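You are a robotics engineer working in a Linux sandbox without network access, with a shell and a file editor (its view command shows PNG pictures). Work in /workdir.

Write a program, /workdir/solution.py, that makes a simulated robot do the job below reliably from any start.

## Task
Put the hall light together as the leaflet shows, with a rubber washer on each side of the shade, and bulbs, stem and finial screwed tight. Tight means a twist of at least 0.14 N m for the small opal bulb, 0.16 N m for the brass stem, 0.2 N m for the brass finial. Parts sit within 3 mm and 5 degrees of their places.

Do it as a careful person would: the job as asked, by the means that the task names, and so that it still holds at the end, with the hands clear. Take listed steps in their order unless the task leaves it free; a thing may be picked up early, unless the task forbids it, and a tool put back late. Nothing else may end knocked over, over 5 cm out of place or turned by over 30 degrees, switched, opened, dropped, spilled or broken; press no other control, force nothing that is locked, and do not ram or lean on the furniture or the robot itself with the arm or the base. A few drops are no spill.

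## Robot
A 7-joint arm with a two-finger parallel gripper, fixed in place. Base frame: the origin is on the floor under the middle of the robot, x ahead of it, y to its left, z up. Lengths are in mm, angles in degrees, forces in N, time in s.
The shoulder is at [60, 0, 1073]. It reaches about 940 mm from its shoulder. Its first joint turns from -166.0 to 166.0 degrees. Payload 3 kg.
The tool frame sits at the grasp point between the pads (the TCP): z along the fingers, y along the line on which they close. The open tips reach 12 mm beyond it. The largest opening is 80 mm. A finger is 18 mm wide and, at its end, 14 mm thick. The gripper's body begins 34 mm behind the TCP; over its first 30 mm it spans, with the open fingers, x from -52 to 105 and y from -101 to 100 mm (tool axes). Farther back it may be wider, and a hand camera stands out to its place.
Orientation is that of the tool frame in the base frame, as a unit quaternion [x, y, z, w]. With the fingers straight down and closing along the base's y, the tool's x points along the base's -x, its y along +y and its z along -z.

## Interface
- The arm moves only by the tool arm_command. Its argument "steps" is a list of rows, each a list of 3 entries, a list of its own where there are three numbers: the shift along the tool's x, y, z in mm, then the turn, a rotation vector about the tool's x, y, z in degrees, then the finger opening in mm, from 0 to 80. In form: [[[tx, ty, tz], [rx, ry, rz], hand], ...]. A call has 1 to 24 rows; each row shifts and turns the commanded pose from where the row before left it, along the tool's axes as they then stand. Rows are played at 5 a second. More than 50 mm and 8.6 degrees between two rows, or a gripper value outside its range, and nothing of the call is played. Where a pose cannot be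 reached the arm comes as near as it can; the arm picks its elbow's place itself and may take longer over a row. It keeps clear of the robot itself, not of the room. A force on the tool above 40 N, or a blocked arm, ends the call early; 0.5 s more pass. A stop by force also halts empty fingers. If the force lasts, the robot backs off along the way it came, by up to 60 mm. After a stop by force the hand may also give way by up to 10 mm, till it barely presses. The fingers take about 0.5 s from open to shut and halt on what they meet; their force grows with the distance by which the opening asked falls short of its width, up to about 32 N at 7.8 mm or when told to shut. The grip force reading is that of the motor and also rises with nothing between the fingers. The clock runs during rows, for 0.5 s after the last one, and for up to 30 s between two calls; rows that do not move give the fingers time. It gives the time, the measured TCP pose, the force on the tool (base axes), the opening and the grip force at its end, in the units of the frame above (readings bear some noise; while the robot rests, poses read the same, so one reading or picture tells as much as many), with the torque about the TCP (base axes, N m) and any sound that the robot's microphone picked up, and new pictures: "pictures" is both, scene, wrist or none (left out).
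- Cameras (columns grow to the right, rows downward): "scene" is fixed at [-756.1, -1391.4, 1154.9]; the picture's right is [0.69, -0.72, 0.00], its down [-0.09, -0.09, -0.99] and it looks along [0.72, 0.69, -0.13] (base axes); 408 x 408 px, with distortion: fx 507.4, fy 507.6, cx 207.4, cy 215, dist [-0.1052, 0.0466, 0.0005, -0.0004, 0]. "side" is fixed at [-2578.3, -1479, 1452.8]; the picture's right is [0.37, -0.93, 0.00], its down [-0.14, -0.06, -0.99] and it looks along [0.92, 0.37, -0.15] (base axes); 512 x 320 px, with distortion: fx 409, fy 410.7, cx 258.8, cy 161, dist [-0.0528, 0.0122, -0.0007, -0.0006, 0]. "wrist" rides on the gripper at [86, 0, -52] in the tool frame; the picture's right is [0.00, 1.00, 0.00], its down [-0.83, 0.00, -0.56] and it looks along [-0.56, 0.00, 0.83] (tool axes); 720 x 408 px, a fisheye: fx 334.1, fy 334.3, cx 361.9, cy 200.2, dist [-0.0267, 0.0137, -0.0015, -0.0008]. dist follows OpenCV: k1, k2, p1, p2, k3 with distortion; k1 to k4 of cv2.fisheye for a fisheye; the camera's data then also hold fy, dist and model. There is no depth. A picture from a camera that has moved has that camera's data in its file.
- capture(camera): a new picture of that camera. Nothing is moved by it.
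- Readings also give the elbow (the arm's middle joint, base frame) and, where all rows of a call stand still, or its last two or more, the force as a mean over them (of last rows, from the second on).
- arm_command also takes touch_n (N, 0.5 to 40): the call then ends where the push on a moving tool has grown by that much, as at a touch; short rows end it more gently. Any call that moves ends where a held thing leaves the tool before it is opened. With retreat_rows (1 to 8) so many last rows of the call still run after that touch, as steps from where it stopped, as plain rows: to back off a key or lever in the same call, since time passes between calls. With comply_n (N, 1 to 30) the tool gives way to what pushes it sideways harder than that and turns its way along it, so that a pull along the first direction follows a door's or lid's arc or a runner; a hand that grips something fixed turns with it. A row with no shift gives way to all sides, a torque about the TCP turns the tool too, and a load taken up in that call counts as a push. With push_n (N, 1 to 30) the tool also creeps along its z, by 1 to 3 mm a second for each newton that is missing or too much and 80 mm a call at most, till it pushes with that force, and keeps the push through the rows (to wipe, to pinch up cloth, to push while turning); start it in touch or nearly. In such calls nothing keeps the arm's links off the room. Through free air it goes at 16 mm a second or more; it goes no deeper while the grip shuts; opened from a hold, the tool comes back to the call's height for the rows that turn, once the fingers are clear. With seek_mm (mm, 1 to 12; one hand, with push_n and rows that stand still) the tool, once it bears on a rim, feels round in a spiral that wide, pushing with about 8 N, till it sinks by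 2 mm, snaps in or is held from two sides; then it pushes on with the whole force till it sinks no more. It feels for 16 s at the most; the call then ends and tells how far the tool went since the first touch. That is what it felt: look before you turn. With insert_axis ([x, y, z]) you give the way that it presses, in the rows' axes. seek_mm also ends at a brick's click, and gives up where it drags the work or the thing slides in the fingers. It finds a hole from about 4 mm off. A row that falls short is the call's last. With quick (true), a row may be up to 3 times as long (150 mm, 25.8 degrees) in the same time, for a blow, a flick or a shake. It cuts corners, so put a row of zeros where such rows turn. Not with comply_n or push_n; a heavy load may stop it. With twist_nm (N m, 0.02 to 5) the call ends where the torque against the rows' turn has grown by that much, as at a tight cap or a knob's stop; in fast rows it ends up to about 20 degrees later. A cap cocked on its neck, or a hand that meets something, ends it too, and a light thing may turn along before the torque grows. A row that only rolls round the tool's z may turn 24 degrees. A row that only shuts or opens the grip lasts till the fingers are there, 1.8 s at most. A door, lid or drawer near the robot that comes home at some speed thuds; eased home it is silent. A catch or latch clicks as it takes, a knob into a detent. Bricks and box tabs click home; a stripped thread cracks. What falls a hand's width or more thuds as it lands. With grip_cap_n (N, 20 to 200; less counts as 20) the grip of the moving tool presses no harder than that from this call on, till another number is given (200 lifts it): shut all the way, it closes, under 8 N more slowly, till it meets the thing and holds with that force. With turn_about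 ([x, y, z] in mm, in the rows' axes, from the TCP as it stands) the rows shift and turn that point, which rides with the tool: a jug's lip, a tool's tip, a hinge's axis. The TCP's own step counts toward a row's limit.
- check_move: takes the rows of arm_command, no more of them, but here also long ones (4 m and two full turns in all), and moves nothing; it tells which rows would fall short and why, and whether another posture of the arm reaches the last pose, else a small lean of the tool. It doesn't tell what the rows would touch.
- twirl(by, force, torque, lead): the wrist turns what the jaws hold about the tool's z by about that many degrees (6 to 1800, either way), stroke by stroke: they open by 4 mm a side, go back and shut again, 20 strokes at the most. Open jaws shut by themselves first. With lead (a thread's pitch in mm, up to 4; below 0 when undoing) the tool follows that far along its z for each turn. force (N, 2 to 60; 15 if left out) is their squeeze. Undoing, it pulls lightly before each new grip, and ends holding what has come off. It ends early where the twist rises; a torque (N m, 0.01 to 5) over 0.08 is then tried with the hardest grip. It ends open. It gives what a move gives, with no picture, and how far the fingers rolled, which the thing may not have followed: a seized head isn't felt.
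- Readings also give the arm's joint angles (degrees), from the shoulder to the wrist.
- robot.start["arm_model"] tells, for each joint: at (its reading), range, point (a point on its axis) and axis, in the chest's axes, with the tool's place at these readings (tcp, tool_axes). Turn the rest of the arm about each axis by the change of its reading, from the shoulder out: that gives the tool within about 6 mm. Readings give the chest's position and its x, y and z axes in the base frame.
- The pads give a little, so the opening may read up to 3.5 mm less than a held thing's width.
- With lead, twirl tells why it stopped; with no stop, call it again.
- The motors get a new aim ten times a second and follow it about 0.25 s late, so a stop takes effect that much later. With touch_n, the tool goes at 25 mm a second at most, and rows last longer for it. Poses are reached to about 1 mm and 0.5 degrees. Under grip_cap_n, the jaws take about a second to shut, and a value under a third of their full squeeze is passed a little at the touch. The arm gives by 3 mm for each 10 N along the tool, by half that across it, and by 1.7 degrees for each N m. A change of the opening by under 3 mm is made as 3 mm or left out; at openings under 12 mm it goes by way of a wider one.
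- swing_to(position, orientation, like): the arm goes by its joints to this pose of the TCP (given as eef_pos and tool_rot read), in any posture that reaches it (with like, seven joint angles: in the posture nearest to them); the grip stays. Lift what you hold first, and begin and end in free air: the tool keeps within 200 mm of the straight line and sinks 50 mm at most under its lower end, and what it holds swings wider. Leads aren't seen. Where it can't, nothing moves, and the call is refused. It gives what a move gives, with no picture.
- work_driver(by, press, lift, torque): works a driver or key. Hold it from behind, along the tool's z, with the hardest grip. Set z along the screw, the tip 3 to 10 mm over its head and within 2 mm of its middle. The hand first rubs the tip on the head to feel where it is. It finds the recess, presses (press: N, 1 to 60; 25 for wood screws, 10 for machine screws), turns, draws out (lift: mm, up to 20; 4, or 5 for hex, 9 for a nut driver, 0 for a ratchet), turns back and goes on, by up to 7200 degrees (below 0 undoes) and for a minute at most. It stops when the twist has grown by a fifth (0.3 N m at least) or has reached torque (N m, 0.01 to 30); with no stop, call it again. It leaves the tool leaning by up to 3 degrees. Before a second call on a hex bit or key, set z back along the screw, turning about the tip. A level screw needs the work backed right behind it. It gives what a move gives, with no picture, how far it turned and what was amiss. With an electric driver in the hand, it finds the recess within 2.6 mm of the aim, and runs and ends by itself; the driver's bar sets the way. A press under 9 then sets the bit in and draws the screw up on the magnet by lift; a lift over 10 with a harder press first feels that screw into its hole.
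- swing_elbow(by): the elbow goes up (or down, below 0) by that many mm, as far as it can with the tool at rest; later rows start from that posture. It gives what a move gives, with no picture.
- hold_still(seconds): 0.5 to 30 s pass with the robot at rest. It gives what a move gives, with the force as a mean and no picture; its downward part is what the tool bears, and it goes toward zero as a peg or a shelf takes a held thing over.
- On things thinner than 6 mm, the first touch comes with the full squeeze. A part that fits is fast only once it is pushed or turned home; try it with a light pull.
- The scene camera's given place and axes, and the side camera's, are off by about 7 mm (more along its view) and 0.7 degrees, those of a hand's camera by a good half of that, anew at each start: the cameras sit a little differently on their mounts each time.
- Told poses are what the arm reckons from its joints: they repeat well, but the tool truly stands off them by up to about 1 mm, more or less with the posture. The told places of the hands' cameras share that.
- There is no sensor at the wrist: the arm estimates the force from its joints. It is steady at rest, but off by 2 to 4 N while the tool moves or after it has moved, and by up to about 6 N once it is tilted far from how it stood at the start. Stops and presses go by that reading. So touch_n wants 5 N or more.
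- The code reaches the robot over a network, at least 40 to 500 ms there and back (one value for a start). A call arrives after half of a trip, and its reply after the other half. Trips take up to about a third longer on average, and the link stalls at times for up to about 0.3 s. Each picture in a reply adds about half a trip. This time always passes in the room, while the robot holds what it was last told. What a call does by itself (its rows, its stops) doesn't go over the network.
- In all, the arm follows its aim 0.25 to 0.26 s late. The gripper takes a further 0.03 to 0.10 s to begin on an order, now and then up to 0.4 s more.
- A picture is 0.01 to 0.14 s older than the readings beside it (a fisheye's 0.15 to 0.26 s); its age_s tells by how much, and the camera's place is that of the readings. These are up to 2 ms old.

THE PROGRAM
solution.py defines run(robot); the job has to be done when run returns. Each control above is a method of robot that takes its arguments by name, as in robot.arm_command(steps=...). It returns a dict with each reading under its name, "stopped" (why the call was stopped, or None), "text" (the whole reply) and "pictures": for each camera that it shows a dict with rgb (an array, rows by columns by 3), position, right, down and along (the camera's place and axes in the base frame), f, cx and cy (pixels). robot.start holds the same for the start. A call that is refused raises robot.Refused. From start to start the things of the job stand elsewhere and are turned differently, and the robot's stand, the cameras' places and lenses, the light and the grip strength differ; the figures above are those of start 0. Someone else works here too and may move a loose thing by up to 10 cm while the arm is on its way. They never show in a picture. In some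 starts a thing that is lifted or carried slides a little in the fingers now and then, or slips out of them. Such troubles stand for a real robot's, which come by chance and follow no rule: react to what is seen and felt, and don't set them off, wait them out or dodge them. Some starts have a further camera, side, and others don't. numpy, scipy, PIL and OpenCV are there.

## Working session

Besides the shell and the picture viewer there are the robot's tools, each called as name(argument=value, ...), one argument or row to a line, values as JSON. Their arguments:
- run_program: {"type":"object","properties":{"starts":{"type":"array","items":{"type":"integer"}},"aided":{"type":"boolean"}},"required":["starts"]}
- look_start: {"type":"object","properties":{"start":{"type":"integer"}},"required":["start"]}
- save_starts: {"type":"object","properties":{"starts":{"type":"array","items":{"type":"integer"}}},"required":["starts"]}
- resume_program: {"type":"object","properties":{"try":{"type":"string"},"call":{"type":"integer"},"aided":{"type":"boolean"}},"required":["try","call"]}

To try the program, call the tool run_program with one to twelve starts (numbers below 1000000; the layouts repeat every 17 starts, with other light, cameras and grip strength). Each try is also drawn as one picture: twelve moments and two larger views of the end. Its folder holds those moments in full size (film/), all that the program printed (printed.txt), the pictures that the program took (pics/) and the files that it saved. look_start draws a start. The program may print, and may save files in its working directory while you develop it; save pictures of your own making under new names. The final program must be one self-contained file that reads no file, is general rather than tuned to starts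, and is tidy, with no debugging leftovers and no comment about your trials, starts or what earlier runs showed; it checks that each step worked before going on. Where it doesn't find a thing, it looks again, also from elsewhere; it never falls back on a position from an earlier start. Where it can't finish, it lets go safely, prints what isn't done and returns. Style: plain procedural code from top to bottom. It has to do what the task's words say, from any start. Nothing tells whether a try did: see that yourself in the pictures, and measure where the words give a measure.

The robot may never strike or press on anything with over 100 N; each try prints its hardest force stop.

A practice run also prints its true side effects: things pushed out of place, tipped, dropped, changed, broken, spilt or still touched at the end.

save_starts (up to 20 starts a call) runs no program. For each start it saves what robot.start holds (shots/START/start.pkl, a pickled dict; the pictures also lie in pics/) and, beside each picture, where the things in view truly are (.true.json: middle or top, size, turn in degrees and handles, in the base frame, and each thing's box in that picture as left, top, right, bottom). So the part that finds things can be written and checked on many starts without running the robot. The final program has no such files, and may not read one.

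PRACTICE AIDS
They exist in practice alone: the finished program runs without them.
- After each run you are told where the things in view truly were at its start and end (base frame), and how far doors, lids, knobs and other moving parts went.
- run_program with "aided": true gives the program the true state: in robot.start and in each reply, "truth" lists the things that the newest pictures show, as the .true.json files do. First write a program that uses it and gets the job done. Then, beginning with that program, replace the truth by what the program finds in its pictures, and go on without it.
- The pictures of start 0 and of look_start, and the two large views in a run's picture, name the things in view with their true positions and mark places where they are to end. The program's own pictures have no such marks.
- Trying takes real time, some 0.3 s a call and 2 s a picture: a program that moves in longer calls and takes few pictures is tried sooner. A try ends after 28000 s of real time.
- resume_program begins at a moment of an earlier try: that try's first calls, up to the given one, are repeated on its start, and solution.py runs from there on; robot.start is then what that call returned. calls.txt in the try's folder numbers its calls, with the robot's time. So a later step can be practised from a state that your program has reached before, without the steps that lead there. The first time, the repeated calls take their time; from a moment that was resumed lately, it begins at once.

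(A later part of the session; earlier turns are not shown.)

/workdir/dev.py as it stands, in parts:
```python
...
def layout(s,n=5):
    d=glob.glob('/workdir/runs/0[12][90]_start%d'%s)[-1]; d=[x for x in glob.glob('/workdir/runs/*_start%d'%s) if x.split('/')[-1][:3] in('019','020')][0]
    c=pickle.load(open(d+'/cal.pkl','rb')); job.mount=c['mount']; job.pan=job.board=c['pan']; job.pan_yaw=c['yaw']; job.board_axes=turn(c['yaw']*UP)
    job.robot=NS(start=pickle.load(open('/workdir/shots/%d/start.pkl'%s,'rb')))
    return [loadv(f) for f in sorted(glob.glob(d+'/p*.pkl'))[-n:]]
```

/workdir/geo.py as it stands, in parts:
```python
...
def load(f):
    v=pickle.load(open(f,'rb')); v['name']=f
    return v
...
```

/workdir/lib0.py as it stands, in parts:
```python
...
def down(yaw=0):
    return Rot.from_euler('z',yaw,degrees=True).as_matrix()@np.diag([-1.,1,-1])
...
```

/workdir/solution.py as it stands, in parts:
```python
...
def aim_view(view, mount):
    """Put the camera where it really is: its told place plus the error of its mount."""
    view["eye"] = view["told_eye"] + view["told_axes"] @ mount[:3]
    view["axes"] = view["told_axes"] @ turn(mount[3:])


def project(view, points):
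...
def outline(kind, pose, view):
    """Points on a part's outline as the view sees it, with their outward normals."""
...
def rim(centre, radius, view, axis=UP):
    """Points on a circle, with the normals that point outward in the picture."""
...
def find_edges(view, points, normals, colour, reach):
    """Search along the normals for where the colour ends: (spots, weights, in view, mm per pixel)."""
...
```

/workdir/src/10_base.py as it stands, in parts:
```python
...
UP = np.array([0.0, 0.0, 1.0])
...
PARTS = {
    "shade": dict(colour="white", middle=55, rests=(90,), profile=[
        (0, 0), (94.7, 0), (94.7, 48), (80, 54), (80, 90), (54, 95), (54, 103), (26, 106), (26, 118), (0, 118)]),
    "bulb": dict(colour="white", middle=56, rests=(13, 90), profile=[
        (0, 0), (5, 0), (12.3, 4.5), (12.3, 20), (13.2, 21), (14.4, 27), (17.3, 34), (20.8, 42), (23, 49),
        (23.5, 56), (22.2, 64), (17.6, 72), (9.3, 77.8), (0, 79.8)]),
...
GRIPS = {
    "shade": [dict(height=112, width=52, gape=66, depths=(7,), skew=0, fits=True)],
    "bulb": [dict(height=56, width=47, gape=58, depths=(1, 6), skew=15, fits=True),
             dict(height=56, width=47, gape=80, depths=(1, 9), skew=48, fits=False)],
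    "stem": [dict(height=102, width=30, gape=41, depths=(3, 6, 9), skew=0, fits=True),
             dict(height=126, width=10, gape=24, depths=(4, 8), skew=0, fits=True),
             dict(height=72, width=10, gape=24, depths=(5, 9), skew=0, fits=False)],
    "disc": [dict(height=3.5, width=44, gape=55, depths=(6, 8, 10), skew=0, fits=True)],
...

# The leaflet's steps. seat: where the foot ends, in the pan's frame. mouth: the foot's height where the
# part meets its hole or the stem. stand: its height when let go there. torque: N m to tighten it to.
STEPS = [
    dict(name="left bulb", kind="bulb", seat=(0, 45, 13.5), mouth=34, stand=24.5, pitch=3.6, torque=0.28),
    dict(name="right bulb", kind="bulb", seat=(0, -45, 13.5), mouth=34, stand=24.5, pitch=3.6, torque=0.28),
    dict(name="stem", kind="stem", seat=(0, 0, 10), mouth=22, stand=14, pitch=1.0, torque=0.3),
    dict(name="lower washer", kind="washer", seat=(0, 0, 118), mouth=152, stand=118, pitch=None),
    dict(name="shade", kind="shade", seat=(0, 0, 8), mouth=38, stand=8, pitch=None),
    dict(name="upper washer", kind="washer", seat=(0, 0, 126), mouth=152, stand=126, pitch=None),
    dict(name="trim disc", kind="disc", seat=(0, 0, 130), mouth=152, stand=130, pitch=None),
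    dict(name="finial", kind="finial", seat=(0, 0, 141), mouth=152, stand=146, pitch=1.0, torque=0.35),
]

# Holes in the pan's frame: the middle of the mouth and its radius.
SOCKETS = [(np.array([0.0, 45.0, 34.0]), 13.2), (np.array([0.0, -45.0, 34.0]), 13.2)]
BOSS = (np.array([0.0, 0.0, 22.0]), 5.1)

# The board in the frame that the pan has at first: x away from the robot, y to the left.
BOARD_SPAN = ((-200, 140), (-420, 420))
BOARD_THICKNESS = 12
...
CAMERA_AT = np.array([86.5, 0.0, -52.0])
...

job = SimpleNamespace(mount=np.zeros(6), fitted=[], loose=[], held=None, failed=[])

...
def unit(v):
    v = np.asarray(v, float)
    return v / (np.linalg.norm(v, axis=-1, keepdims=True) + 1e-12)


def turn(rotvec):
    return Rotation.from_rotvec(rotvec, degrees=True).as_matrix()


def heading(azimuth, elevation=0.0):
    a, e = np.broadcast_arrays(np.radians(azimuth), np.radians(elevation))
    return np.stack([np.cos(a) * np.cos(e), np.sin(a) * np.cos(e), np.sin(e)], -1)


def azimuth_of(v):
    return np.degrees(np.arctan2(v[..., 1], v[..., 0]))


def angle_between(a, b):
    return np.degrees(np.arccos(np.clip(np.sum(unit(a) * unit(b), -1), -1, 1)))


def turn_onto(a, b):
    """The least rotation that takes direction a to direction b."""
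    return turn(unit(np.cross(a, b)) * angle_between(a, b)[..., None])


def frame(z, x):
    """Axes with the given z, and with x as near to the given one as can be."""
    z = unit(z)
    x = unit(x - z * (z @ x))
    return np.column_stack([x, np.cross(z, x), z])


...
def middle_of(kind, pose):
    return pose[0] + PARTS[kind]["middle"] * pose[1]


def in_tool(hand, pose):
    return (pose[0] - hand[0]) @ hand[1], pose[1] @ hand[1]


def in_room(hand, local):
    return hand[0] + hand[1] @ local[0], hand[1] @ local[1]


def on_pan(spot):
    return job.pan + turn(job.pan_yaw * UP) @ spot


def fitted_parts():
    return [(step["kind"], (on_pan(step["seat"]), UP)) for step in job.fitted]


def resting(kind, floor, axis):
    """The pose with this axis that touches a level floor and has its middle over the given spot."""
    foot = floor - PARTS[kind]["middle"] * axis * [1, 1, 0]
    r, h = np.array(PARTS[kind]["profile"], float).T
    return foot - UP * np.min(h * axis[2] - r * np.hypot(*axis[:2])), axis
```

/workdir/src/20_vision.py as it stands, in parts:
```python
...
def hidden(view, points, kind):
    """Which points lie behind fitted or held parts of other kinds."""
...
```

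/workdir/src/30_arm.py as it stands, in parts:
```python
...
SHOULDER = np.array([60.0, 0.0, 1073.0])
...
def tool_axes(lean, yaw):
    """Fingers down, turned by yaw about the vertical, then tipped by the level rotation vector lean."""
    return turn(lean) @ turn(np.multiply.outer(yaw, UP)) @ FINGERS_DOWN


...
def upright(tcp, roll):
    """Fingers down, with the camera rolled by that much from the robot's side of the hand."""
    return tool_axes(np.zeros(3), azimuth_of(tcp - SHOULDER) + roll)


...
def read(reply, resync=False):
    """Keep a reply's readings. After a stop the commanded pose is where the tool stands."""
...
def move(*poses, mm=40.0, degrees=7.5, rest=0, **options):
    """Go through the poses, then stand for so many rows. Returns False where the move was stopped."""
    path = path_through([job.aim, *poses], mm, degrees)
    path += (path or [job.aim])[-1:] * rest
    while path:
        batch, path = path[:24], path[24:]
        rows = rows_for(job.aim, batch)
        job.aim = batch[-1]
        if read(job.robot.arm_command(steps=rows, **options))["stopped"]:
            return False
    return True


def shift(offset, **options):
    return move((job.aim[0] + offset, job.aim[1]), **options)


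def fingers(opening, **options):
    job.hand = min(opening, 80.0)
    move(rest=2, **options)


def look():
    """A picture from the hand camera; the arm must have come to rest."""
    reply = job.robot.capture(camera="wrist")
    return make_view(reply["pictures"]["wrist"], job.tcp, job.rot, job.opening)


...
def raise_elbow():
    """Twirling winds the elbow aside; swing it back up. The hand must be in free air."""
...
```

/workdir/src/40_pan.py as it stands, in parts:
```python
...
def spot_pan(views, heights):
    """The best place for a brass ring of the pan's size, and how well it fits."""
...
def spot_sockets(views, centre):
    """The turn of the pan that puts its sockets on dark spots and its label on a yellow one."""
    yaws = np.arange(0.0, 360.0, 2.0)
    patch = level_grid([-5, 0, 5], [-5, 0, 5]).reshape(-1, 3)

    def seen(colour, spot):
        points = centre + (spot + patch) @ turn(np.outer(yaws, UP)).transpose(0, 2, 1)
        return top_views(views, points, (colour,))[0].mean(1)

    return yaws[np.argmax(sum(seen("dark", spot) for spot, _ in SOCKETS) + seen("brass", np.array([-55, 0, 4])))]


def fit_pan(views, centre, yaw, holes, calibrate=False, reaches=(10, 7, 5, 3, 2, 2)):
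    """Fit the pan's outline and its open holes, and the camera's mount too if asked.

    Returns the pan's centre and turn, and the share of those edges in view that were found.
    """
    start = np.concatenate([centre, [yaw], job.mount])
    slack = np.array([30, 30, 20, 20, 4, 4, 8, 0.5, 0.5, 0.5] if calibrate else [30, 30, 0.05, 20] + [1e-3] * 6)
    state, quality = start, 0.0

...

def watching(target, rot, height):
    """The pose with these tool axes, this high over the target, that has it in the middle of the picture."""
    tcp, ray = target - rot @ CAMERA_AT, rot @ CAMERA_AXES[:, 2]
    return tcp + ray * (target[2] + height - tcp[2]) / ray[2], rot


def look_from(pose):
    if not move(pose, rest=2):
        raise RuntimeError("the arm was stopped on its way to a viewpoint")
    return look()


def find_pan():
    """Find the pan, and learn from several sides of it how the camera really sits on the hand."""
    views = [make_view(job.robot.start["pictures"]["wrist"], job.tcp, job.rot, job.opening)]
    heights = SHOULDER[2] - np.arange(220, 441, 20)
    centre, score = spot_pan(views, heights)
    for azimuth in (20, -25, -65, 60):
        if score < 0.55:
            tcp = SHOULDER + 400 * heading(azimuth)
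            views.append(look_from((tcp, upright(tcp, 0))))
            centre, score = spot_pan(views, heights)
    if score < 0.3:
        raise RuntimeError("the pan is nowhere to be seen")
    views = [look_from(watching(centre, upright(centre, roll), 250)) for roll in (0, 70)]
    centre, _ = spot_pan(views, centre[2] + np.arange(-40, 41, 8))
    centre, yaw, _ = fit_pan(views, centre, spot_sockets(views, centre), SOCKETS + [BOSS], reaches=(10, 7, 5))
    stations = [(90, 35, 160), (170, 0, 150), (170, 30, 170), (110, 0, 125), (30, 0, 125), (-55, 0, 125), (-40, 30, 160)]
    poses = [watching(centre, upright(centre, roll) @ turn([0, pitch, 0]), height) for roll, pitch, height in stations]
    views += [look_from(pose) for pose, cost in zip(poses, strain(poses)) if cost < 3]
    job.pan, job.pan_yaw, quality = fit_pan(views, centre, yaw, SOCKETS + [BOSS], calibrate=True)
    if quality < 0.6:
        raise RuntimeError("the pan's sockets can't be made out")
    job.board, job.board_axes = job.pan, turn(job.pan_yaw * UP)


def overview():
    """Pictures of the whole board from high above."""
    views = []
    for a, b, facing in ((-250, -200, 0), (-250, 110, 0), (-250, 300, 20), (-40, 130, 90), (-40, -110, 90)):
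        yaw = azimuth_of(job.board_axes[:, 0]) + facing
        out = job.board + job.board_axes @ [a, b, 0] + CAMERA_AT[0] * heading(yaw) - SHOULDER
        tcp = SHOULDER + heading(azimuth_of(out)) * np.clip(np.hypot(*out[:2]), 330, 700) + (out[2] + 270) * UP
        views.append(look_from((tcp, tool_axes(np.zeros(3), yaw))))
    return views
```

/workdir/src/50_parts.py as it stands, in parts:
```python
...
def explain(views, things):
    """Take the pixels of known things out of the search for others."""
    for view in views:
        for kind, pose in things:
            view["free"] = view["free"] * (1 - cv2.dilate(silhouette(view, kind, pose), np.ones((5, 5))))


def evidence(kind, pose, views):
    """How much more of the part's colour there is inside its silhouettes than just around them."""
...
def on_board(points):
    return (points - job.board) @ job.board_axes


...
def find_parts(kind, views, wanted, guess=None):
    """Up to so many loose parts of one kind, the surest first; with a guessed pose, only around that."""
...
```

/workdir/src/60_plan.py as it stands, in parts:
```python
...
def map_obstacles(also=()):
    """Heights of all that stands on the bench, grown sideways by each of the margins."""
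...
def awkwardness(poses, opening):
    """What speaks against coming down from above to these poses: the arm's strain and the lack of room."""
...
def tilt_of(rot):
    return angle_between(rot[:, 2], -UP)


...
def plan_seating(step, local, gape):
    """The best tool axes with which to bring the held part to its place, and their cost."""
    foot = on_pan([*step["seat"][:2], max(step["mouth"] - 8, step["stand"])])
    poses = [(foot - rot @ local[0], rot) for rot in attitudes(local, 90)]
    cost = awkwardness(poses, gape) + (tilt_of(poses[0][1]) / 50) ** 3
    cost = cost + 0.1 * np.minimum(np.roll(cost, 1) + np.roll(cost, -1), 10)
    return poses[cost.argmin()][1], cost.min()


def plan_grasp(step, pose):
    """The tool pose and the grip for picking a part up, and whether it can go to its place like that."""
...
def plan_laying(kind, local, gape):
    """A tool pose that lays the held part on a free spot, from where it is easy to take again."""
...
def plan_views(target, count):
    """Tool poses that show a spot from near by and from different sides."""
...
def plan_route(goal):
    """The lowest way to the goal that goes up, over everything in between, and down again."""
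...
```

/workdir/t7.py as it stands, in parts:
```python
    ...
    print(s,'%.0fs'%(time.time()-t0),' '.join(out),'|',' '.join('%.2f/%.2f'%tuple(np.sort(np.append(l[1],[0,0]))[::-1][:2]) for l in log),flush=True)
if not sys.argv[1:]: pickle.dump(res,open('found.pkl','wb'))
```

```bash
cd /workdir && python3 - <<'E'
p='src/10_base.py'; s=open(p).read()
a=s.index("# The leaflet's steps."); b=s.index("# The board in the frame")
s=s[:a]+'''# The leaflet's steps. seat: where the foot ends, in the pan's frame. mouth: the foot's height where the
# part meets its hole or the stem. stand: its height when let go there. For screwed parts, thread is
# the pitch, the torque to tighten to (N m) and the TCP's height over the foot while turning.
STEPS = [
    dict(name="left bulb", kind="bulb", seat=(0, 45, 13.5), mouth=34, stand=24.5, thread=(3.6, 0.28, 56)),
    dict(name="right bulb", kind="bulb", seat=(0, -45, 13.5), mouth=34, stand=24.5, thread=(3.6, 0.28, 56)),
    dict(name="stem", kind="stem", seat=(0, 0, 10), mouth=22, stand=14, thread=(1.0, 0.3, 111)),
    dict(name="lower washer", kind="washer", seat=(0, 0, 118), mouth=152, stand=118, thread=None),
    dict(name="shade", kind="shade", seat=(0, 0, 8), mouth=38, stand=8, thread=None),
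    dict(name="upper washer", kind="washer", seat=(0, 0, 126), mouth=152, stand=126, thread=None),
    dict(name="trim disc", kind="disc", seat=(0, 0, 130), mouth=152, stand=130, thread=None),
    dict(name="finial", kind="finial", seat=(0, 0, 141), mouth=152, stand=146, thread=(1.0, 0.35, 14)),
]
STEM_TOP = 152

# The holes of the first three steps in the pan's frame: the middle of the mouth and its radius.
HOLES = [(np.array([0.0, 45.0, 34.0]), 13.2), (np.array([0.0, -45.0, 34.0]), 13.2), (np.array([0.0, 0.0, 22.0]), 5.1)]

'''+s[b:]
s=s.replace('job = SimpleNamespace(mount=np.zeros(6), fitted=[], loose=[], held=None, failed=[])','job = SimpleNamespace(mount=np.zeros(6), hand=80.0, heights=None, fitted=[], loose=[], held=None, failed=[])')
s=s.replace('''def fitted_parts():
    return [(step["kind"], (on_pan(step["seat"]), UP)) for step in job.fitted]
''','''def placed(step, height):
    """The pose of a step's part over its seat, with the foot at this height."""
    return on_pan([*step["seat"][:2], height]), UP


def fitted_parts():
    return [(step["kind"], (on_pan(step["seat"]), UP)) for step in job.fitted]
''')
open(p,'w').write(s)

p='src/30_arm.py'; s=open(p).read()
s=s.replace('''        if read(job.robot.arm_command(steps=rows, **options))["stopped"]:
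            return False
''','''        if read(job.robot.arm_command(steps=rows, **options))["stopped"] or job.aim is not batch[-1]:
            return False
''').replace("Returns False where the move was stopped.","Returns False where it was stopped or fell short.")
open(p,'w').write(s)

p='src/40_pan.py'; s=open(p).read()
s=s.replace('''for spot, _ in SOCKETS) + seen''','''for spot, _ in HOLES[len(job.fitted):2]) + seen''')
a=s.index('def fit_pan'); b=s.index('def watching')
s=s[:a]+'''def pan_lines(view, centre, axes, done):
    """The edges that tell where the pan is after so many steps: (points, normals, colour, worth, kind)."""
    points, normals = outline("pan", (centre, UP), view)
    lines = [(points[::4], normals[::4], "brass", 0.15, "pan")]
    lines += [(*rim(centre + axes @ spot, radius, view), "dark", radius / 13, "pan") for spot, radius in HOLES[done:]]
    for step in STEPS[:done]:
        if step["kind"] in ("stem", "disc"):
            points, normals = outline(step["kind"], (centre + step["seat"], UP), view)
            high = points[:, 2] > centre[2] + 100
            lines.append((points[high], normals[high], "brass", 1.0, step["kind"]))
    return lines


def fit_pan(views, centre, yaw, done, slack, reaches=(10, 7, 5, 3, 2, 2)):
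    """Fit the pan's edges. slack says how far its centre, its turn and, if given, the camera's mount may be off.

    Returns the centre, the turn, the mount and the share of the edges in view that were found.
    """
    start = np.concatenate([centre, [yaw], job.mount])
    slack = np.append(slack, [1e-3] * (10 - len(slack)))
    state, quality = start, 0.0

    def misses(state):
        rows = []
        for view, local, pixels, normals, _ in edges:
            aim_view(view, state[4:])
            rows.append(np.sum((project(view, state[:3] + local @ turn(state[3] * UP).T) - pixels) * normals, 1))
        return np.concatenate(rows)

    for reach in reaches:
        axes, edges, seen = turn(state[3] * UP), [], 0
        for view in views:
            aim_view(view, state[4:])
            for points, normals, colour, worth, kind in pan_lines(view, state[:3], axes, done):
                if len(points):
                    spots, weights, visible, _ = find_edges(view, points, normals, colour, reach)
                    worth = worth * (visible & ~hidden(view, points, kind))
                    across = unit(project(view, points + normals) - project(view, points))
                    edges.append((view, (points - state[:3]) @ axes, project(view, spots), across, worth * weights))
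                    seen += worth.sum()
        weights = np.concatenate([edge[-1] for edge in edges])
        for _ in range(4):
            now = misses(state)
            rates = np.column_stack([(misses(state + 0.01 * step) - now) / 0.01 for step in np.eye(10)])
            trust = weights / (1 + (now / (0.4 * reach)) ** 2) ** 2
            state = state - np.linalg.solve((rates.T * trust) @ rates + np.diag(3 / slack ** 2),
                                            (rates.T * trust) @ now + 3 * (state - start) / slack ** 2)
        quality = (np.sum(weights * (np.abs(misses(state)) < 1.3)) + 4) / (seen + 4)
    return state[:3], state[3], state[4:], quality


def track_pan(views, done, slack):
    """Follow small shifts of the pan. Returns False where it isn't near its last place."""
    centre, yaw, _, quality = fit_pan(views, job.pan, job.pan_yaw, done, (slack, slack, 0.05, slack))
    if quality > 0.35:
        job.pan, job.pan_yaw = centre, yaw
    return quality > 0.35


'''+s[b:]
s=s.replace('''def look_from(pose):
    if not move(pose, rest=2):
        raise RuntimeError("the arm was stopped on its way to a viewpoint")
    return look()
''','''def travel(goal):
    route = [goal] if job.heights is None else plan_route(goal)
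    if not move(*route, rest=2):
        raise RuntimeError("the arm was stopped on its way")


def look_from(pose):
    travel(pose)
    return look()
''')
s=s.replace('''    centre, yaw, _ = fit_pan(views, centre, spot_sockets(views, centre), SOCKETS + [BOSS], reaches=(10, 7, 5))
''','''    centre, yaw, _, _ = fit_pan(views, centre, spot_sockets(views, centre), 0, (30, 30, 0.05, 20), (10, 7, 5))
''')
s=s.replace('''    job.pan, job.pan_yaw, quality = fit_pan(views, centre, yaw, SOCKETS + [BOSS], calibrate=True)
''','''    job.pan, job.pan_yaw, job.mount, quality = fit_pan(views, centre, yaw, 0, (30, 30, 20, 20, 4, 4, 8, 0.5, 0.5, 0.5))
''')
a=s.index('def overview')
s=s[:a]+'''def overview(stations=((-250, -200, 0), (-250, 110, 0), (-250, 300, 20), (-40, 130, 90), (-40, -110, 90))):
    """Pictures from high above; a station is the camera's place on the board and the way that it faces."""
    views, job.hand = [], 80.0
    for a, b, facing in stations:
        yaw = azimuth_of(job.board_axes[:, 0]) + facing
        out = job.board + job.board_axes @ [a, b, 0] + CAMERA_AT[0] * heading(yaw) - SHOULDER
        tcp = SHOULDER + heading(azimuth_of(out)) * np.clip(np.hypot(*out[:2]), 330, 700) + (out[2] + 270) * UP
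        views.append(look_from((tcp, tool_axes(np.zeros(3), yaw))))
    return views


def find_pan_again():
    views = overview()
    centre, score = spot_pan(views, [job.pan[2]])
    if score < 0.3:
        raise RuntimeError("the pan is nowhere to be seen")
    yaw = spot_sockets(views, centre) if len(job.fitted) < 2 else job.pan_yaw
    job.pan, job.pan_yaw, _, _ = fit_pan(views, centre, yaw, len(job.fitted), (30, 30, 0.05, 5))
'''
open(p,'w').write(s)
p='src/60_plan.py'; s=open(p).read()
s=s.replace('''foot = on_pan([*step["seat"][:2], max(step["mouth"] - 8, step["stand"])])''','''foot = placed(step, max(step["mouth"] - 8, step["stand"]))[0]''')
open(p,'w').write(s)
E
cat > src/70_work.py <<'E'


# ---------------------------------------------------------------- taking a part

FURTHER_STATIONS = ((-150, 330, 60), (-120, 0, -30), (-200, -330, -30), (60, 250, 150), (30, -150, 150))


def survey(needed):
    """Find all the parts that are still loose, looking from further places if the needed kind is missing."""
    map_obstacles()
    views = overview()
    for last in (False, True):
        job.loose = []
        for view in views:
            view["free"] = view["clear"]
        explain(views, [("pan", (job.pan, UP))] + fitted_parts())
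        for kind in GRIPS:
            wanted = sum(step["kind"] == kind for step in STEPS[len(job.fitted):])
            job.loose += [(kind, pose) for pose in find_parts(kind, views, wanted)] if wanted else []
        if last or any(kind == needed for kind, _ in job.loose):
            break
        views += overview(FURTHER_STATIONS)


def close_views(target):
    job.hand = 80.0
    return [look_from(pose) for pose in plan_views(target, 2)]


def locate(kind):
    """Take a loose part of this kind off the list and look at it from near by: its pose and the pictures."""
    for again in (False, True):
        if again:
            survey(kind)
        places = [middle_of(*thing) for thing in job.loose]
        failures = [sum(np.linalg.norm(tcp - place) < 60 for tcp, _ in job.failed) for place in places]
        for thing in [job.loose[i] for i in np.argsort(failures, kind="stable") if job.loose[i][0] == kind]:
            map_obstacles()
            views = close_views(middle_of(*thing))
            job.loose = [other for other in job.loose if other is not thing]
            explain(views, fitted_parts() + job.loose)
            found = find_parts(kind, views, 1, thing[1])
            if found:
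                return found[0], views
    raise RuntimeError(f"the {kind} is nowhere to be seen")


def lower(gap, force):
    """Move by the gap, first sideways, then gently down. Returns True at a touch."""
    tcp, rot = job.aim
    return not move((tcp + gap * [1, 1, 0], rot), (tcp + gap, rot), mm=3, touch_n=force)


def hand_now():
    return job.tcp, job.rot


def fit_held(view, local, reaches):
    """The held part's pose in the tool frame as one picture shows it, and how well it fits."""
    pose, quality = fit_part(job.held.kind, in_room(hand_now(), local), [view], (3, 3, 3), 5, reaches, 0.4)
    return in_tool(hand_now(), pose), quality


def pick(step):
    """Take the step's part. Returns whether it can go to its place in that grip."""
    kind = step["kind"]
    pose, views = locate(kind)
    map_obstacles()
    job.failed.append((middle_of(kind, pose), np.zeros((3, 3))))
    hand, grip, fits = plan_grasp(step, pose)
    job.failed[-1] = hand
    map_obstacles([(kind, pose)])
    job.hand = grip["gape"]
    view = look_from((hand[0] + 45 * UP, hand[1]))
    closer, _ = fit_part(kind, pose, views + [view], lean=5, reaches=(5, 3, 2.5, 2))
    if evidence(kind, closer, [view]) < 0.25 or fit_part(kind, closer, [view], (1, 1, 1), 1, (3, 2))[1] < 0.25:
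        raise RuntimeError(f"the {kind} is no longer where it was")
    goal = hand[0] + closer[0] - pose[0] + grip["height"] * (closer[1] - pose[1])
    lower(goal - job.tcp, 8)
    if job.tcp[2] > goal[2] + 3:
        raise RuntimeError(f"the hand met something on its way down to the {kind}")
    fingers(0)
    if job.opening < grip["width"] - 5 or (grip["fits"] and job.opening > grip["width"] + 2):
        raise RuntimeError(f"the fingers did not close on the {kind} as they should")
    job.failed.pop()
    foot, axis = in_tool(hand_now(), closer)
    centre = (foot + grip["height"] * axis) * [1, 0, 1]
    axis = axis if grip["skew"] else unit(axis * [1, 0, 1])
    job.held = SimpleNamespace(kind=kind, grip=grip, local=(centre - grip["height"] * axis, axis))
    job.held.seen = fit_held(look(), job.held.local, (8, 5, 3, 2, 2))[0]
    map_obstacles()
    return fits


def holding():
    return job.held is not None and job.opening > job.held.grip["width"] - 8


def follow_held(view):
    """Allow for how far the held part has slid in the fingers since it was last seen."""
    held = job.held
    if not holding():
        raise RuntimeError(f"the {held.kind} has slipped out of the fingers")
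    fits = [fit_held(view, held.seen, reaches) for reaches in ((5, 3, 2, 2), (24, 16, 10, 6, 4, 2, 2))]
    seen, quality = fits[fits[1][1] > fits[0][1] + 0.05]
    slide = middle_of(held.kind, seen) - middle_of(held.kind, held.seen)
    if quality > 0.3 and (np.linalg.norm(slide) > 1.5 or angle_between(seen[1], held.seen[1]) > 2.5):
        axis = turn_onto(held.seen[1], seen[1]) @ held.local[1]
        held.local = middle_of(held.kind, held.local) + slide - PARTS[held.kind]["middle"] * axis, axis
        held.seen = seen


def let_go():
    gape = max(job.held.grip["gape"], job.opening + 8) if job.held else job.opening + 8
    job.held = None
    fingers(gape)
    shift(45 * UP, mm=15)


def lay_down():
    """Put the held part on a free spot of the board."""
    kind = job.held.kind
    map_obstacles()
    tcp, rot = plan_laying(kind, job.held.local, job.held.grip["gape"])
    travel((tcp + 20 * UP, rot))
    lower(tcp - 4 * UP - job.tcp, 6)
    pose = in_room(hand_now(), job.held.local)
    if pose[1][2] > 0.6:
        pose = np.append(pose[0][:2], job.board[2]), UP
    let_go()
    job.loose.insert(0, (kind, pose))


# ---------------------------------------------------------------- fitting a part

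# Sideways offsets to try, in this order, until a part sinks into place.
OFFSETS = np.vstack([np.zeros((2, 3)), 1.8 * heading(np.arange(6) * 60), 3.6 * heading(np.arange(10) * 36)])


def seat(step):
    """Bring the held part over its place, lower it until it stands there, and let it go."""
    held = job.held
    rot, _ = plan_seating(step, held.local, held.grip["gape"])
    hover = STEM_TOP + 14 if held.kind == "shade" else step["mouth"] + 18
    view = look_from((placed(step, hover)[0] - rot @ held.local[0], rot))
    follow_held(view)
    if not track_pan([view], len(job.fitted), 1.5):
        raise RuntimeError("the pan is no longer where it was")
    for offset in OFFSETS:
        rot = turn_onto(job.aim[1] @ held.local[1], UP) @ job.aim[1]
        foot = placed(step, in_room(hand_now(), held.local)[0][2] - job.pan[2])[0] + offset
        move((foot - rot @ held.local[0], rot), mm=3, degrees=2, touch_n=8)
        for height in (step["mouth"] + 3, step["stand"] - 4):
            touched = lower(placed(step, height)[0] + offset - in_room(hand_now(), held.local)[0], 6)
            if touched:
                break
        height = in_room(hand_now(), held.local)[0][2] - job.pan[2]
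        if touched and holding() and height < step["stand"] + (9 if held.kind in ("washer", "disc") else 3):
            return let_go()
        shift((max(height, step["mouth"]) + 6 - height) * UP, mm=5, rest=2)
        follow_held(look())
    raise RuntimeError(f"the {step['name']} does not go into its place")


def seen_at(step, views, height):
    """The height of the step's part if the pictures show it over its seat, else None."""
    kind, expected = step["kind"], placed(step, height)
    pose, quality = fit_part(kind, expected, views, (2, 2, 6), 3, (14, 9, 6, 4, 2, 2), 0.4 * (kind == "bulb"))
    aside = np.linalg.norm((middle_of(kind, pose) - middle_of(kind, expected))[:2])
    if quality > 0.4 and aside < 8 and evidence(kind, pose, views) > 0.1:
        return pose[0][2] - job.pan[2]


def inspect(step):
    """Look at the step's place from two sides. Returns the height of its part there, or None."""
    for again in (False, True):
        if again:
            find_pan_again()
        map_obstacles([(step["kind"], placed(step, step["stand"]))])
        views = close_views(middle_of(step["kind"], placed(step, step["seat"][2])))
        height = seen_at(step, views, step["seat"][2])
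        if height is not None:
            for view in views:
                view["things"].append((step["kind"], placed(step, height)))
        if track_pan(views, len(job.fitted) + (height is not None), 10):
            return height
    raise RuntimeError("the pan can't be made out")


def twirl(by, torque, lead):
    """Turn what is between the fingers. Returns how far, and whether the torque was reached."""
    reply = read(job.robot.twirl(by=by, force=15, torque=torque, lead=lead), resync=True)
    job.hand = round(job.opening)
    return abs(reply["fingers rolled"]), "torque asked" in reply["text"]


def screw(step, height):
    """Take the standing part from above and turn it until it is tight."""
    kind, (pitch, torque, hold) = step["kind"], step["thread"]
    tcp = placed(step, height + hold)[0]
    rolls = np.arange(0, 151, 15)
    hands = [(tcp, upright(tcp, roll)) for roll in rolls]
    map_obstacles()
    rot = hands[np.argmin(awkwardness(hands, GRIPS[kind][0]["gape"]) + abs(rolls - 90) / 60)][1]
    map_obstacles([(kind, placed(step, height))])
    job.hand = GRIPS[kind][0]["gape"] + 6
    if seen_at(step, [look_from((tcp + 50 * UP, rot))], height) is None:
        raise RuntimeError(f"the {step['name']} did not stay in its place")
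    lower(tcp - job.tcp, 8)
    if job.tcp[2] > tcp[2] + 3:
        raise RuntimeError(f"the hand met something on its way down to the {step['name']}")
    needed, turned, tight = max(height - step["seat"][2], 0) / pitch * 360, 0, False
    while not tight and turned < 1.4 * needed + 360:
        rolled, tight = twirl(np.clip(1.25 * needed - turned, 240, 1080), torque, pitch)
        turned += max(rolled, 120 * (not tight))
    shift(60 * UP, mm=15)
    raise_elbow()
    if not tight:
        raise RuntimeError(f"the {step['name']} turns without getting tight")


def recover():
    """After a mishap, empty the hand and get it clear."""
    if holding():
        lay_down()
    else:
        let_go()
    raise_elbow()


def fit_step(step):
    """Do one step of the leaflet, with several tries."""
    for attempt in range(8):
        try:
            height = None
            if attempt:
                recover()
                height = inspect(step)
            if height is None:
                if attempt:
                    survey(step["kind"])
                if not pick(step):
                    lay_down()
                    if not pick(step):
                        raise RuntimeError(f"the {step['kind']} can't be fitted in this grip")
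                seat(step)
                height = step["stand"]
            if step["thread"]:
                screw(step, height)
            height = inspect(step)
            if height is None or abs(height - step["seat"][2]) > (3 if step["thread"] else 8):
                raise RuntimeError(f"the {step['name']} does not sit in its place")
            return
        except (RuntimeError, job.robot.Refused) as trouble:
            print(f"{step['name']}: {trouble}")
    raise RuntimeError(f"the {step['name']} could not be fitted")


def run(robot):
    job.robot = robot
    read(robot.start, resync=True)
    try:
        find_pan()
        survey(STEPS[0]["kind"])
        for step in STEPS:
            fit_step(step)
            job.fitted.append(step)
            print(f"{step['name']}: done")
    except (RuntimeError, robot.Refused) as trouble:
        print(f"Stopped: {trouble}. Not done: {', '.join(step['name'] for step in STEPS[len(job.fitted):])}.")
        try:
            recover()
        except (RuntimeError, robot.Refused):
            lower(-300 * UP, 6)
            let_go()
    shift(60 * UP)
E
cat > devhook.py <<'E'


# ---- development hooks
import pickle as _pk, types as _ty, time as _tm, traceback as _tb, builtins as _bi
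np.set_printoptions(suppress=True,precision=1,linewidth=200)
_D=dict(n=0,pic=0,last={},truth=[],t0=_tm.time())
_SKIP=('time_s','eef_pos','tool_rot','wrist_force','ft_torque','opening','grasp_force','joint angles','elbow','chest position','chest axes','pictures','mean force',"joints allow a turn about the tool's z of")
def _log(*a):
    with open('log.txt','a') as f: _bi.print(*a,file=f)
def print(*a):
    _log('>>>',*a)
    if not str(a[0]).endswith(': done') or 'finial' in a[0]: _bi.print('#%d'%_D['n'],*a)
def _state():
    return {k:v for k,v in vars(job).items() if k not in ('robot','heights','reply')}
def _wrap(robot):
    print=_log
    def mk(name):
        def f(**kw):
            _D['n']+=1
            try: r=getattr(robot,name)(**kw)
            except robot.Refused as e:
                print('#%d REFUSED'%_D['n'],name,e); raise
            o={k:(len(v) if k=='steps' else v) for k,v in kw.items() if k not in('position','orientation','like')}
            extra=[l[:110] for l in r['text'].split('\n') if l.split(':')[0] not in _SKIP]
            if 'eef_pos' in r and name!='capture':
                _D['r']=r
                R=Rotation.from_quat(r['tool_rot']).as_matrix()
                print('#%d %.0fs'%(_D['n'],r['time_s']),name[:5],*o.values(),'h',kw['steps'][-1][2] if 'steps' in kw else '',r['eef_pos'],'tilt %.0f'%angle_between(R[:,2],-UP),'F',r['wrist_force'],'op',r['opening'],'J',[round(j) for j in r['joint angles']],extra or '')
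            elif name!='capture': print('#%d'%_D['n'],name,extra)
            if r.get('pictures') and 'wrist' in r['pictures']:
                p=dict(r['pictures']['wrist']); q=_D['r']; p.update(tcp=np.array(q['eef_pos']),R=Rotation.from_quat(q['tool_rot']).as_matrix(),opening=q['opening'],truth=r.get('truth'),mount=job.mount.copy(),state=_state())
                _pk.dump(p,open('p%03d.pkl'%_D['n'],'wb'))
                ch=[]; _D['truth']=r.get('truth') or []
                for t in _D['truth']:
                    if 'yaw' not in t or t['name'].split()[-1] not in PARTS: continue
                    k=(t['name'],tuple(t['centre']),t['tilt'])
                    if k not in _D['last']: ch.append('%s %s y%d t%d'%(t['name'].split()[-1],[int(c) for c in t['centre']],t['yaw'],t['tilt']))
                    _D['last'][k]=1
                print('#%d picture'%_D['n'],'; '.join(ch))
            return r
        return f
    _D['r']=robot.start
    return _ty.SimpleNamespace(start=robot.start,Refused=robot.Refused,**{n:mk(n) for n in ('arm_command','capture','check_move','twirl','swing_to','swing_elbow','hold_still')})
def _vs(kind,pose):
    c=pose[0]+pose[1]*PARTS[kind]['profile'][-1][1]/2
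    ts=[t for t in _D['truth'] if t['name'].endswith(kind) and 'tilt' in t]
    s='%s %s t%.0f'%(kind,c,angle_between(pose[1],UP))
    if ts:
        t=min(ts,key=lambda t:np.linalg.norm(t['centre']-c)); s+=' ERR %s t%.0f'%(c-t['centre'],angle_between(pose[1],UP)-t['tilt'])
    return s
def _spy(name,show):
    g=globals(); f=g[name]
    def w(*a,**k):
        r=f(*a,**k)
        try: _log('   ',name,show(r,*a,**k))
        except Exception as e: _log('   ',name,'LOGFAIL',repr(e))
        return r
    g[name]=w
_spy('fit_pan',lambda r,*a,**k:'%s yaw %.1f q %.2f'%(r[0],r[1],r[3]))
_spy('find_parts',lambda r,kind,views,n,guess=None:'; '.join(_vs(kind,p) for p in r))
_spy('plan_grasp',lambda r,step,pose:'%s tilt %.0f grip %s fits %s'%(r[0][0],tilt_of(r[0][1]),(r[1]['height'],r[1]['gape']),r[2]))
_spy('fit_held',lambda r,view,local,reaches:'mid %s ax %s q %.2f'%(middle_of(job.held.kind,r[0]),r[0][1]*57.3,r[1]))
_spy('follow_held',lambda r,view:'local mid %s ax %s '%(middle_of(job.held.kind,job.held.local),job.held.local[1]*57.3)+_vs(job.held.kind,in_room(hand_now(),job.held.local)))
_spy('pick',lambda r,step:'local mid %s ax %s '%(middle_of(job.held.kind,job.held.local),job.held.local[1]*57.3)+_vs(job.held.kind,in_room(hand_now(),job.held.local)))
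_spy('lower',lambda r,gap,force:'%s %s'%(r,'foot %s'%(in_room(hand_now(),job.held.local)[0]-job.pan) if job.held else ''))
_fp=fit_part
def fit_part(*a,**k):
    r=_fp(*a,**k); _D['fit']=r; return r
_spy('seen_at',lambda r,step,views,h:'%s q %.2f ev %.2f %s'%(r and round(r,1),_D['fit'][1],evidence(step['kind'],_D['fit'][0],views),_vs(step['kind'],_D['fit'][0])))
_fs=fit_step
def fit_step(step):
    _log('=== step',step['name'],'at call',_D['n'],'real %.0f'%(_tm.time()-_D['t0']))
    _pk.dump(_state(),open('state%d.pkl'%len(job.fitted),'wb'))
    _fs(step)
_run=run
def run(robot):
    try: _run(_wrap(robot))
    except Exception:
        _log(_tb.format_exc()); raise
    _log('END real %.0f'%(_tm.time()-_D['t0']))
E
cat > b.sh <<'E'
cd /workdir; cat src/[1-8]*.py devhook.py > solution.py; python3 -m py_compile solution.py
E
cat > t9.py <<'E'
from dev import *
import dev
res=pickle.load(open('found.pkl','rb'))
for s in map(int,sys.argv[1:] or range(17)):
    layout(s,1); job.loose=[(k,p) for k in res[s] for p in res[s][k]]; job.fitted=[]; t0=time.time(); out=[]
    for step in STEPS:
        kind=step['kind']
        c=[t for t in job.loose if t[0]==kind]
        if not c: out.append(kind+' none'); continue
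        th=c[0]; job.loose=[t for t in job.loose if t is not th]; map_obstacles(); pose=th[1]
        for k in range(3):
            try: hand,grip,direct=plan_grasp(step,pose)
            except RuntimeError as e: out.append('%s FAIL'%kind); break
            local=in_tool(hand,pose); job.tcp=hand[0]; c=awkwardness([hand],grip['gape'])[0]; g=GRIPS[kind].index(grip)
            if direct:
                r,cs=plan_seating(step,local,grip['gape'])
                out.append('%s%d %.1f+%.1f t%.0f/%.0f'%(kind[:2],g,c,cs,tilt_of(hand[1]),tilt_of(r))); break
            h=plan_laying(kind,local,grip['gape']); pose=in_room(h,local)
            out.append('%s%d %.1f t%.0f LAY(%d,%d e%d t%d c%.1f)'%(kind[:2],g,c,tilt_of(hand[1]),*on_board(middle_of(kind,pose))[:2],90-angle_between(pose[1],UP),tilt_of(h[1]),awkwardness([(h[0]+4*UP,h[1])],grip['gape'])[0]))
            if pose[1][2]>.6: pose=resting(kind,np.append(middle_of(kind,pose)[:2],job.board[2]),UP)
        job.fitted.append(step)
    print(s,'%.0fs'%(time.time()-t0),'; '.join(out),flush=True)
E
sh b.sh; python3 t9.py
```

```text
0 17s bu0 0.0+2.9 t15/67; bu0 0.0+1.3 t25/52; st1 0.5+3.2 t23/69; wa0 0.5+0.0 t1/2; sh0 0.0+0.0 t0/0; wa0 0.5+0.0 t1/2; di0 0.0+0.0 t0/1; fi0 0.5+0.6 t1/1
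1 20s bu0 0.0+0.4 t35/36; bu0 0.0 t0 LAY(-56,360 e13 t11 c0.0); bu0 0.0+0.5 t40/37; st1 0.0+0.9 t50/45; wa0 0.5+0.0 t1/1; sh0 0.0+0.0 t0/1; wa0 0.5+0.0 t1/1; di0 0.0+0.0 t10/9; fi0 0.0+0.7 t20/19
2 14s bu0 0.0+0.5 t41/37; bu1 0.6 t40 LAY(-133,119 e13 t2 c0.0); bu0 0.0+0.5 t40/37; st1 1.7+1.9 t25/59; wa0 0.5+0.0 t1/1; sh0 0.0+0.0 t0/0; wa0 0.5+0.0 t5/6; di0 1.5+0.8 t45/44; fi0 0.0+0.6 t3/2
3 24s bu0 0.0+0.5 t40/38; bu0 0.0+0.3 t30/31; st0 0.5 t20 LAY(-55,299 e5 t1 c0.0); st0 0.5+0.6 t45/39; wa0 0.5+0.0 t1/2; sh0 0.0+0.0 t0/0; wa0 0.5+0.0 t1/2; di0 0.0+0.0 t10/10; fi0 0.0 t10 LAY(-56,359 e-20 t14 c0.0); fi0 0.0+7.5 t50/61
4 17s bu0 0.1+1.4 t27/53; bu0 0.4+2.3 t19/62; st0 0.8+2.0 t25/59; wa0 0.5+0.0 t1/1; sh0 0.0+0.0 t0/1; wa0 0.5+0.0 t1/1; di0 0.0+0.0 t2/0; fi0 0.0+0.6 t2/2
5 15s bu1 0.7 t40 LAY(-134,360 e13 t28 c0.0); bu0 0.0+0.5 t40/37; bu0 0.0+0.4 t35/34; st0 0.0+1.4 t25/53; wa0 0.5+0.0 t0/1; sh0 0.0+0.0 t0/0; wa0 0.5+0.0 t1/1; di0 0.0+0.0 t5/5; fi0 0.0+0.6 t2/2
6 17s bu0 0.0+0.5 t35/39; bu0 0.2 t40 LAY(-107,360 e13 t39 c0.0); bu0 0.0+0.5 t40/37; st0 0.5+2.5 t22/64; wa0 0.5+0.0 t1/1; sh0 0.0+0.0 t0/0; wa0 0.5+0.0 t0/1; di0 0.5+0.0 t10/9; fi0 0.0+0.6 t0/2
7 15s bu0 0.1+1.0 t32/47; bu0 0.7+2.4 t15/63; st1 1.7+2.6 t27/65; wa0 0.5+0.0 t1/0; sh0 0.0+0.0 t0/0; wa0 0.0+0.0 t1/1; di0 0.0+0.0 t1/0; fi0 0.0+0.6 t1/0
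8 10s bu0 0.0+1.3 t28/52; bu0 0.0+0.0 t5/6; st1 1.7+2.5 t20/64; wa0 0.5+0.0 t1/2; sh0 0.0+0.0 t0/0; wa0 0.5+0.0 t1/2; di0 0.5+0.1 t20/18; fi0 0.0+0.6 t10/8
9 13s bu0 0.0+1.5 t25/54; bu0 0.0+0.5 t40/38; st0 0.6+3.8 t15/69; wa0 0.5+0.0 t1/2; sh0 0.0+0.0 t0/0; wa0 0.5+0.0 t5/6; di0 1.7+0.4 t35/33; fi0 0.5+0.6 t2/3
10 17s bu0 0.3+2.2 t19/61; bu0 0.0+2.5 t17/63; st0 1.7+2.3 t21/62; wa0 0.5+0.0 t1/1; sh0 0.0+0.0 t0/0; wa0 0.5+0.0 t1/1; di0 0.5+0.0 t15/14; fi0 0.1+0.6 t15/11
11 8s bu0 0.5+1.0 t30/47; bu0 0.0+0.0 t5/5; st1 0.5+2.1 t29/61; wa0 0.5+0.0 t2/2; sh0 0.0+0.0 t0/1; wa0 0.5+0.0 t5/7; di0 1.8+0.4 t35/33; fi0 0.0+0.6 t5/2
12 18s bu0 0.1 t30 LAY(-56,359 e13 t41 c0.0); bu0 0.0+0.7 t35/42; bu0 1.3+3.0 t22/67; st0 0.0+1.0 t30/47; wa0 0.5+0.0 t1/2; sh0 0.0+0.0 t0/0; wa0 0.5+0.0 t1/2; di0 0.0+0.1 t20/18; fi0 0.0+0.6 t1/2
13 12s bu0 0.5+0.4 t45/34; bu0 0.0+0.4 t40/34; stem FAIL; wa0 0.5+0.0 t1/2; sh0 0.0+0.0 t0/0; wa0 0.5+0.0 t1/2; di0 0.5+0.1 t20/19; fi0 0.5+0.6 t1/4
14 14s bu0 0.0+0.0 t4/2; bu0 0.1+0.8 t35/43; st0 0.0 t10 LAY(-56,360 e6 t11 c0.0); st0 0.0+0.8 t40/44; wa0 0.5+0.0 t0/2; sh0 0.0+0.0 t1/0; wa0 0.5+0.0 t0/2; di0 0.0+0.0 t10/10; fi0 0.0+0.6 t1/1
15 11s bu0 0.0+0.3 t30/33; bu0 0.0+0.5 t40/38; st1 0.0+1.1 t45/48; wa0 0.5+0.0 t0/1; sh0 0.0+0.0 t0/0; wa0 0.5+0.0 t0/1; di0 0.5+0.0 t10/9; fi0 0.0+0.6 t1/1
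16 23s bu0 0.0+0.5 t40/37; bu0 0.0+0.6 t40/39; st1 0.5+1.1 t35/49; wa0 0.5+0.0 t1/1; sh0 0.0+0.0 t0/0; wa0 0.5+0.0 t1/1; di0 0.0+0.1 t20/19; fi0 0.5 t20 LAY(-55,359 e-20 t18 c0.0); fi0 0.0+7.5 t50/61
```

```bash
cd /workdir && cat > t12.py <<'E'
from dev import *
for s in range(17):
    vs=layout(s,5); out={}
    for v in vs:
        for t in v['truth']:
            n=t['name']
            if n.split()[-1] not in PARTS and 'yaw' in t and 'board' not in n:
                c=on_board(np.array(t['centre']))
                if c[2]>-30 and abs(c[0])<600 and abs(c[1])<800: out[n]='%s %s sz%s y%d t%d'%(n[-14:],c.round().astype(int),[int(x) for x in t['size']],t['yaw']-job.pan_yaw,t['tilt'])
    print(s,'; '.join(out.values()))
E
python3 t12.py
```

```text
0  light leaflet [274  24 121] sz[420, 193, 265] y-451 t0
1  light leaflet [292 -80 121] sz[420, 193, 265] y-450 t0
2  light leaflet [309  -5 121] sz[420, 193, 265] y-93 t0
3  light leaflet [268 -25 121] sz[420, 193, 265] y-450 t0
4  light leaflet [288 -15 121] sz[420, 193, 265] y-445 t0
5  light leaflet [291 -61 121] sz[420, 193, 265] y-440 t0
6  light leaflet [259 -67 121] sz[420, 193, 265] y-89 t0
7  light leaflet [308   0 122] sz[420, 193, 265] y-92 t0
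8  light leaflet [284  32 122] sz[420, 193, 265] y-82 t0
9  light leaflet [307   9 121] sz[420, 193, 265] y-96 t0
10  light leaflet [304  38 122] sz[420, 193, 265] y-457 t0
11  light leaflet [274 -36 121] sz[420, 193, 265] y-448 t0
12  light leaflet [299 -31 121] sz[420, 193, 265] y-460 t0
13  light leaflet [289  84 122] sz[420, 193, 265] y-446 t0
14  light leaflet [302  38 121] sz[420, 193, 265] y-444 t0
15  light leaflet [279 -25 122] sz[420, 193, 265] y-90 t0
16  light leaflet [281   6 121] sz[420, 193, 265] y-86 t0
```

```bash
cd /workdir && python3 - <<'E'
p='src/10_base.py'; s=open(p).read()
s=s.replace('''             dict(height=72, width=10, gape=24, depths=(5, 9), skew=0, fits=False)],''','''             dict(height=72, width=10, gape=24, depths=(5, 9), skew=0, fits=False),
             dict(height=45, width=10, gape=24, depths=(5, 9), skew=0, fits=False)],''')
open(p,'w').write(s)
p='src/70_work.py'; s=open(p).read()
s=s.replace('''                if not pick(step):
                    lay_down()
                    if not pick(step):
                        raise RuntimeError(f"the {step['kind']} can't be fitted in this grip")
''','''                fetch(step)
''')
s=s.replace('''# ---------------------------------------------------------------- fitting a part
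''','''def fetch(step):
    """Get the step's part into the hand, laying it down for a better grip where that is needed."""
    for _ in range(3):
        if pick(step):
            return
        lay_down()
    raise RuntimeError(f"no grip on the {step['kind']} is good for fitting it")


# ---------------------------------------------------------------- fitting a part
''')
open(p,'w').write(s)
E
sh b.sh; python3 t9.py 13
```

```text
13 15s bu0 0.5+0.4 t45/34; bu0 0.0+0.4 t40/34; st3 0.5 t0 LAY(-134,120 e6 t0 c0.0); st0 0.0+1.1 t35/49; wa0 0.5+0.0 t1/2; sh0 0.0+0.0 t0/0; wa0 0.5+0.0 t1/2; di0 0.5+0.1 t20/19; fi0 0.5+0.6 t1/4
```

run_program(
  starts=[4],
  aided=true,
)

```text
start 4: the program crashed; ended at 79 s after 38 calls; force stops 0; side effects: hl bulb1 is still touched; picture: runs/021_start4/film.png
truly, at the start (base frame, mm): rubber shade washer middle [510.0, 410.0, 762.0], turned -90.0 degrees; stepped glass shade middle [518.0, -67.0, 811.0], turned -56.0 degrees; rubber shade washer middle [510.0, 480.0, 762.0], turned -90.0 degrees; brass trim disc middle [610.0, 495.0, 765.0], turned -90.0 degrees; small opal bulb middle [370.0, 340.0, 772.0], turned 113.0 degrees; small opal bulb middle [478.0, 578.0, 772.0], turned 87.0 degrees; brass stem middle [441.0, 384.0, 764.0], turned 165.0 degrees; brass finial middle [564.0, 551.0, 768.0], turned -109.0 degrees; hall light pan middle [540.0, 220.0, 769.0], turned -90.0 degrees; hall light board middle [510.0, 220.0, 763.0], turned -90.0 degrees
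truly, at the end (base frame, mm): rubber shade washer middle [510.0, 410.0, 762.0], turned -90.0 degrees; stepped glass shade middle [518.0, -67.0, 811.0], turned -56.0 degrees; rubber shade washer middle [510.0, 480.0, 762.0], turned -90.0 degrees; brass trim disc middle [610.0, 495.0, 765.0], turned -90.0 degrees; small opal bulb middle [370.0, 340.0, 772.0], turned 113.0 degrees; small opal bulb middle [541.0, 265.0, 842.0], turned 52.0 degrees; brass stem middle [441.0, 384.0, 764.0], turned 165.0 degrees; brass finial middle [564.0, 551.0, 768.0], turned -109.0 degrees; hall light pan middle [540.0, 220.0, 769.0], turned -90.0 degrees; hall light board middle [510.0, 220.0, 763.0], turned -90.0 degrees; hall light leaflet middle [828.0, 205.0, 873.0], turned -86.0 degrees
Traceback (most recent call last):
  File "solution.py", line 1345, in run
    try: _run(_wrap(robot))
         ~~~~^^^^^^^^^^^^^^
  File "solution.py", line 1258, in run
    fit_step(step)
    ~~~~~~~~^^^^^^
  File "solution.py", line 1342, in fit_step
    _fs(step)
    ~~~^^^^^^
  File "solution.py", line 1238, in fit_step
    seat(step)
    ~~~~^^^^^^
  File "solution.py", line 1141, in seat
    follow_held(view)
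    ~~~~~~~~~~~^^^^^^
  File "solution.py", line 1322, in w
    r=f(*a,**k)
  File "solution.py", line 1091, in follow_held
    seen, quality = fits[fits[1][1] > fits[0][1] + 0.05]
                    ~~~~^^^^^^^^^^^^^^^^^^^^^^^^^^^^^^^^
TypeError: list indices must be integers or slices, not numpy.bool
```

```bash
cd /workdir && sed -i 's/    seen, quality = fits\[fits\[1\]\[1\] > fits\[0\]\[1\] + 0.05\]/    seen, quality = fits[1] if fits[1][1] > fits[0][1] + 0.05 else fits[0]/' src/70_work.py && sh b.sh && tail -32 runs/021_start4/log.txt | cut -c1-250
```

```text
    lower False 
#35 74s arm_c 2 h 0.0 [466.5, 566.9, 776.9] tilt 27 F [0.5, 1.7, 0.0] op 45.9 J [70, 47, -17, 106, -16, 5, 28] 
#36 picture 
    fit_held mid [1.3 0.4 0.2] ax [ 46.3   1.7 -33.7] q 0.71
    pick local mid [0.8 0.  0.4] ax [ 46.1   0.6 -34. ] bulb [477.5 577.5 773.1] t79 ERR [-0.5 -0.5  1.1] t2
#37 79s arm_c 16 h 0.0 [541.7, 265.8, 859.2] tilt 54 F [-1.0, 1.0, -0.2] op 45.9 J [39, 50, -7, 76, -9, 105, -16] 
#38 picture bulb [541, 265, 842] y52 t2
    fit_held mid [ 1.   0.1 -0.3] ax [ 46.4   1.4 -33.5] q 0.81
    fit_held mid [ 1.   0.1 -0.3] ax [ 46.4   1.4 -33.5] q 0.84
Traceback (most recent call last):
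  File "solution.py", line 1345, in run
    try: _run(_wrap(robot))
         ~~~~^^^^^^^^^^^^^^
  File "solution.py", line 1258, in run
    fit_step(step)
    ~~~~~~~~^^^^^^
  File "solution.py", line 1342, in fit_step
    _fs(step)
    ~~~^^^^^^
  File "solution.py", line 1238, in fit_step
    seat(step)
    ~~~~^^^^^^
  File "solution.py", line 1141, in seat
    follow_held(view)
    ~~~~~~~~~~~^^^^^^
  File "solution.py", line 1322, in w
    r=f(*a,**k)
  File "solution.py", line 1091, in follow_held
    seen, quality = fits[fits[1][1] > fits[0][1] + 0.05]
                    ~~~~^^^^^^^^^^^^^^^^^^^^^^^^^^^^^^^^
TypeError: list indices must be integers or slices, not numpy.bool
```

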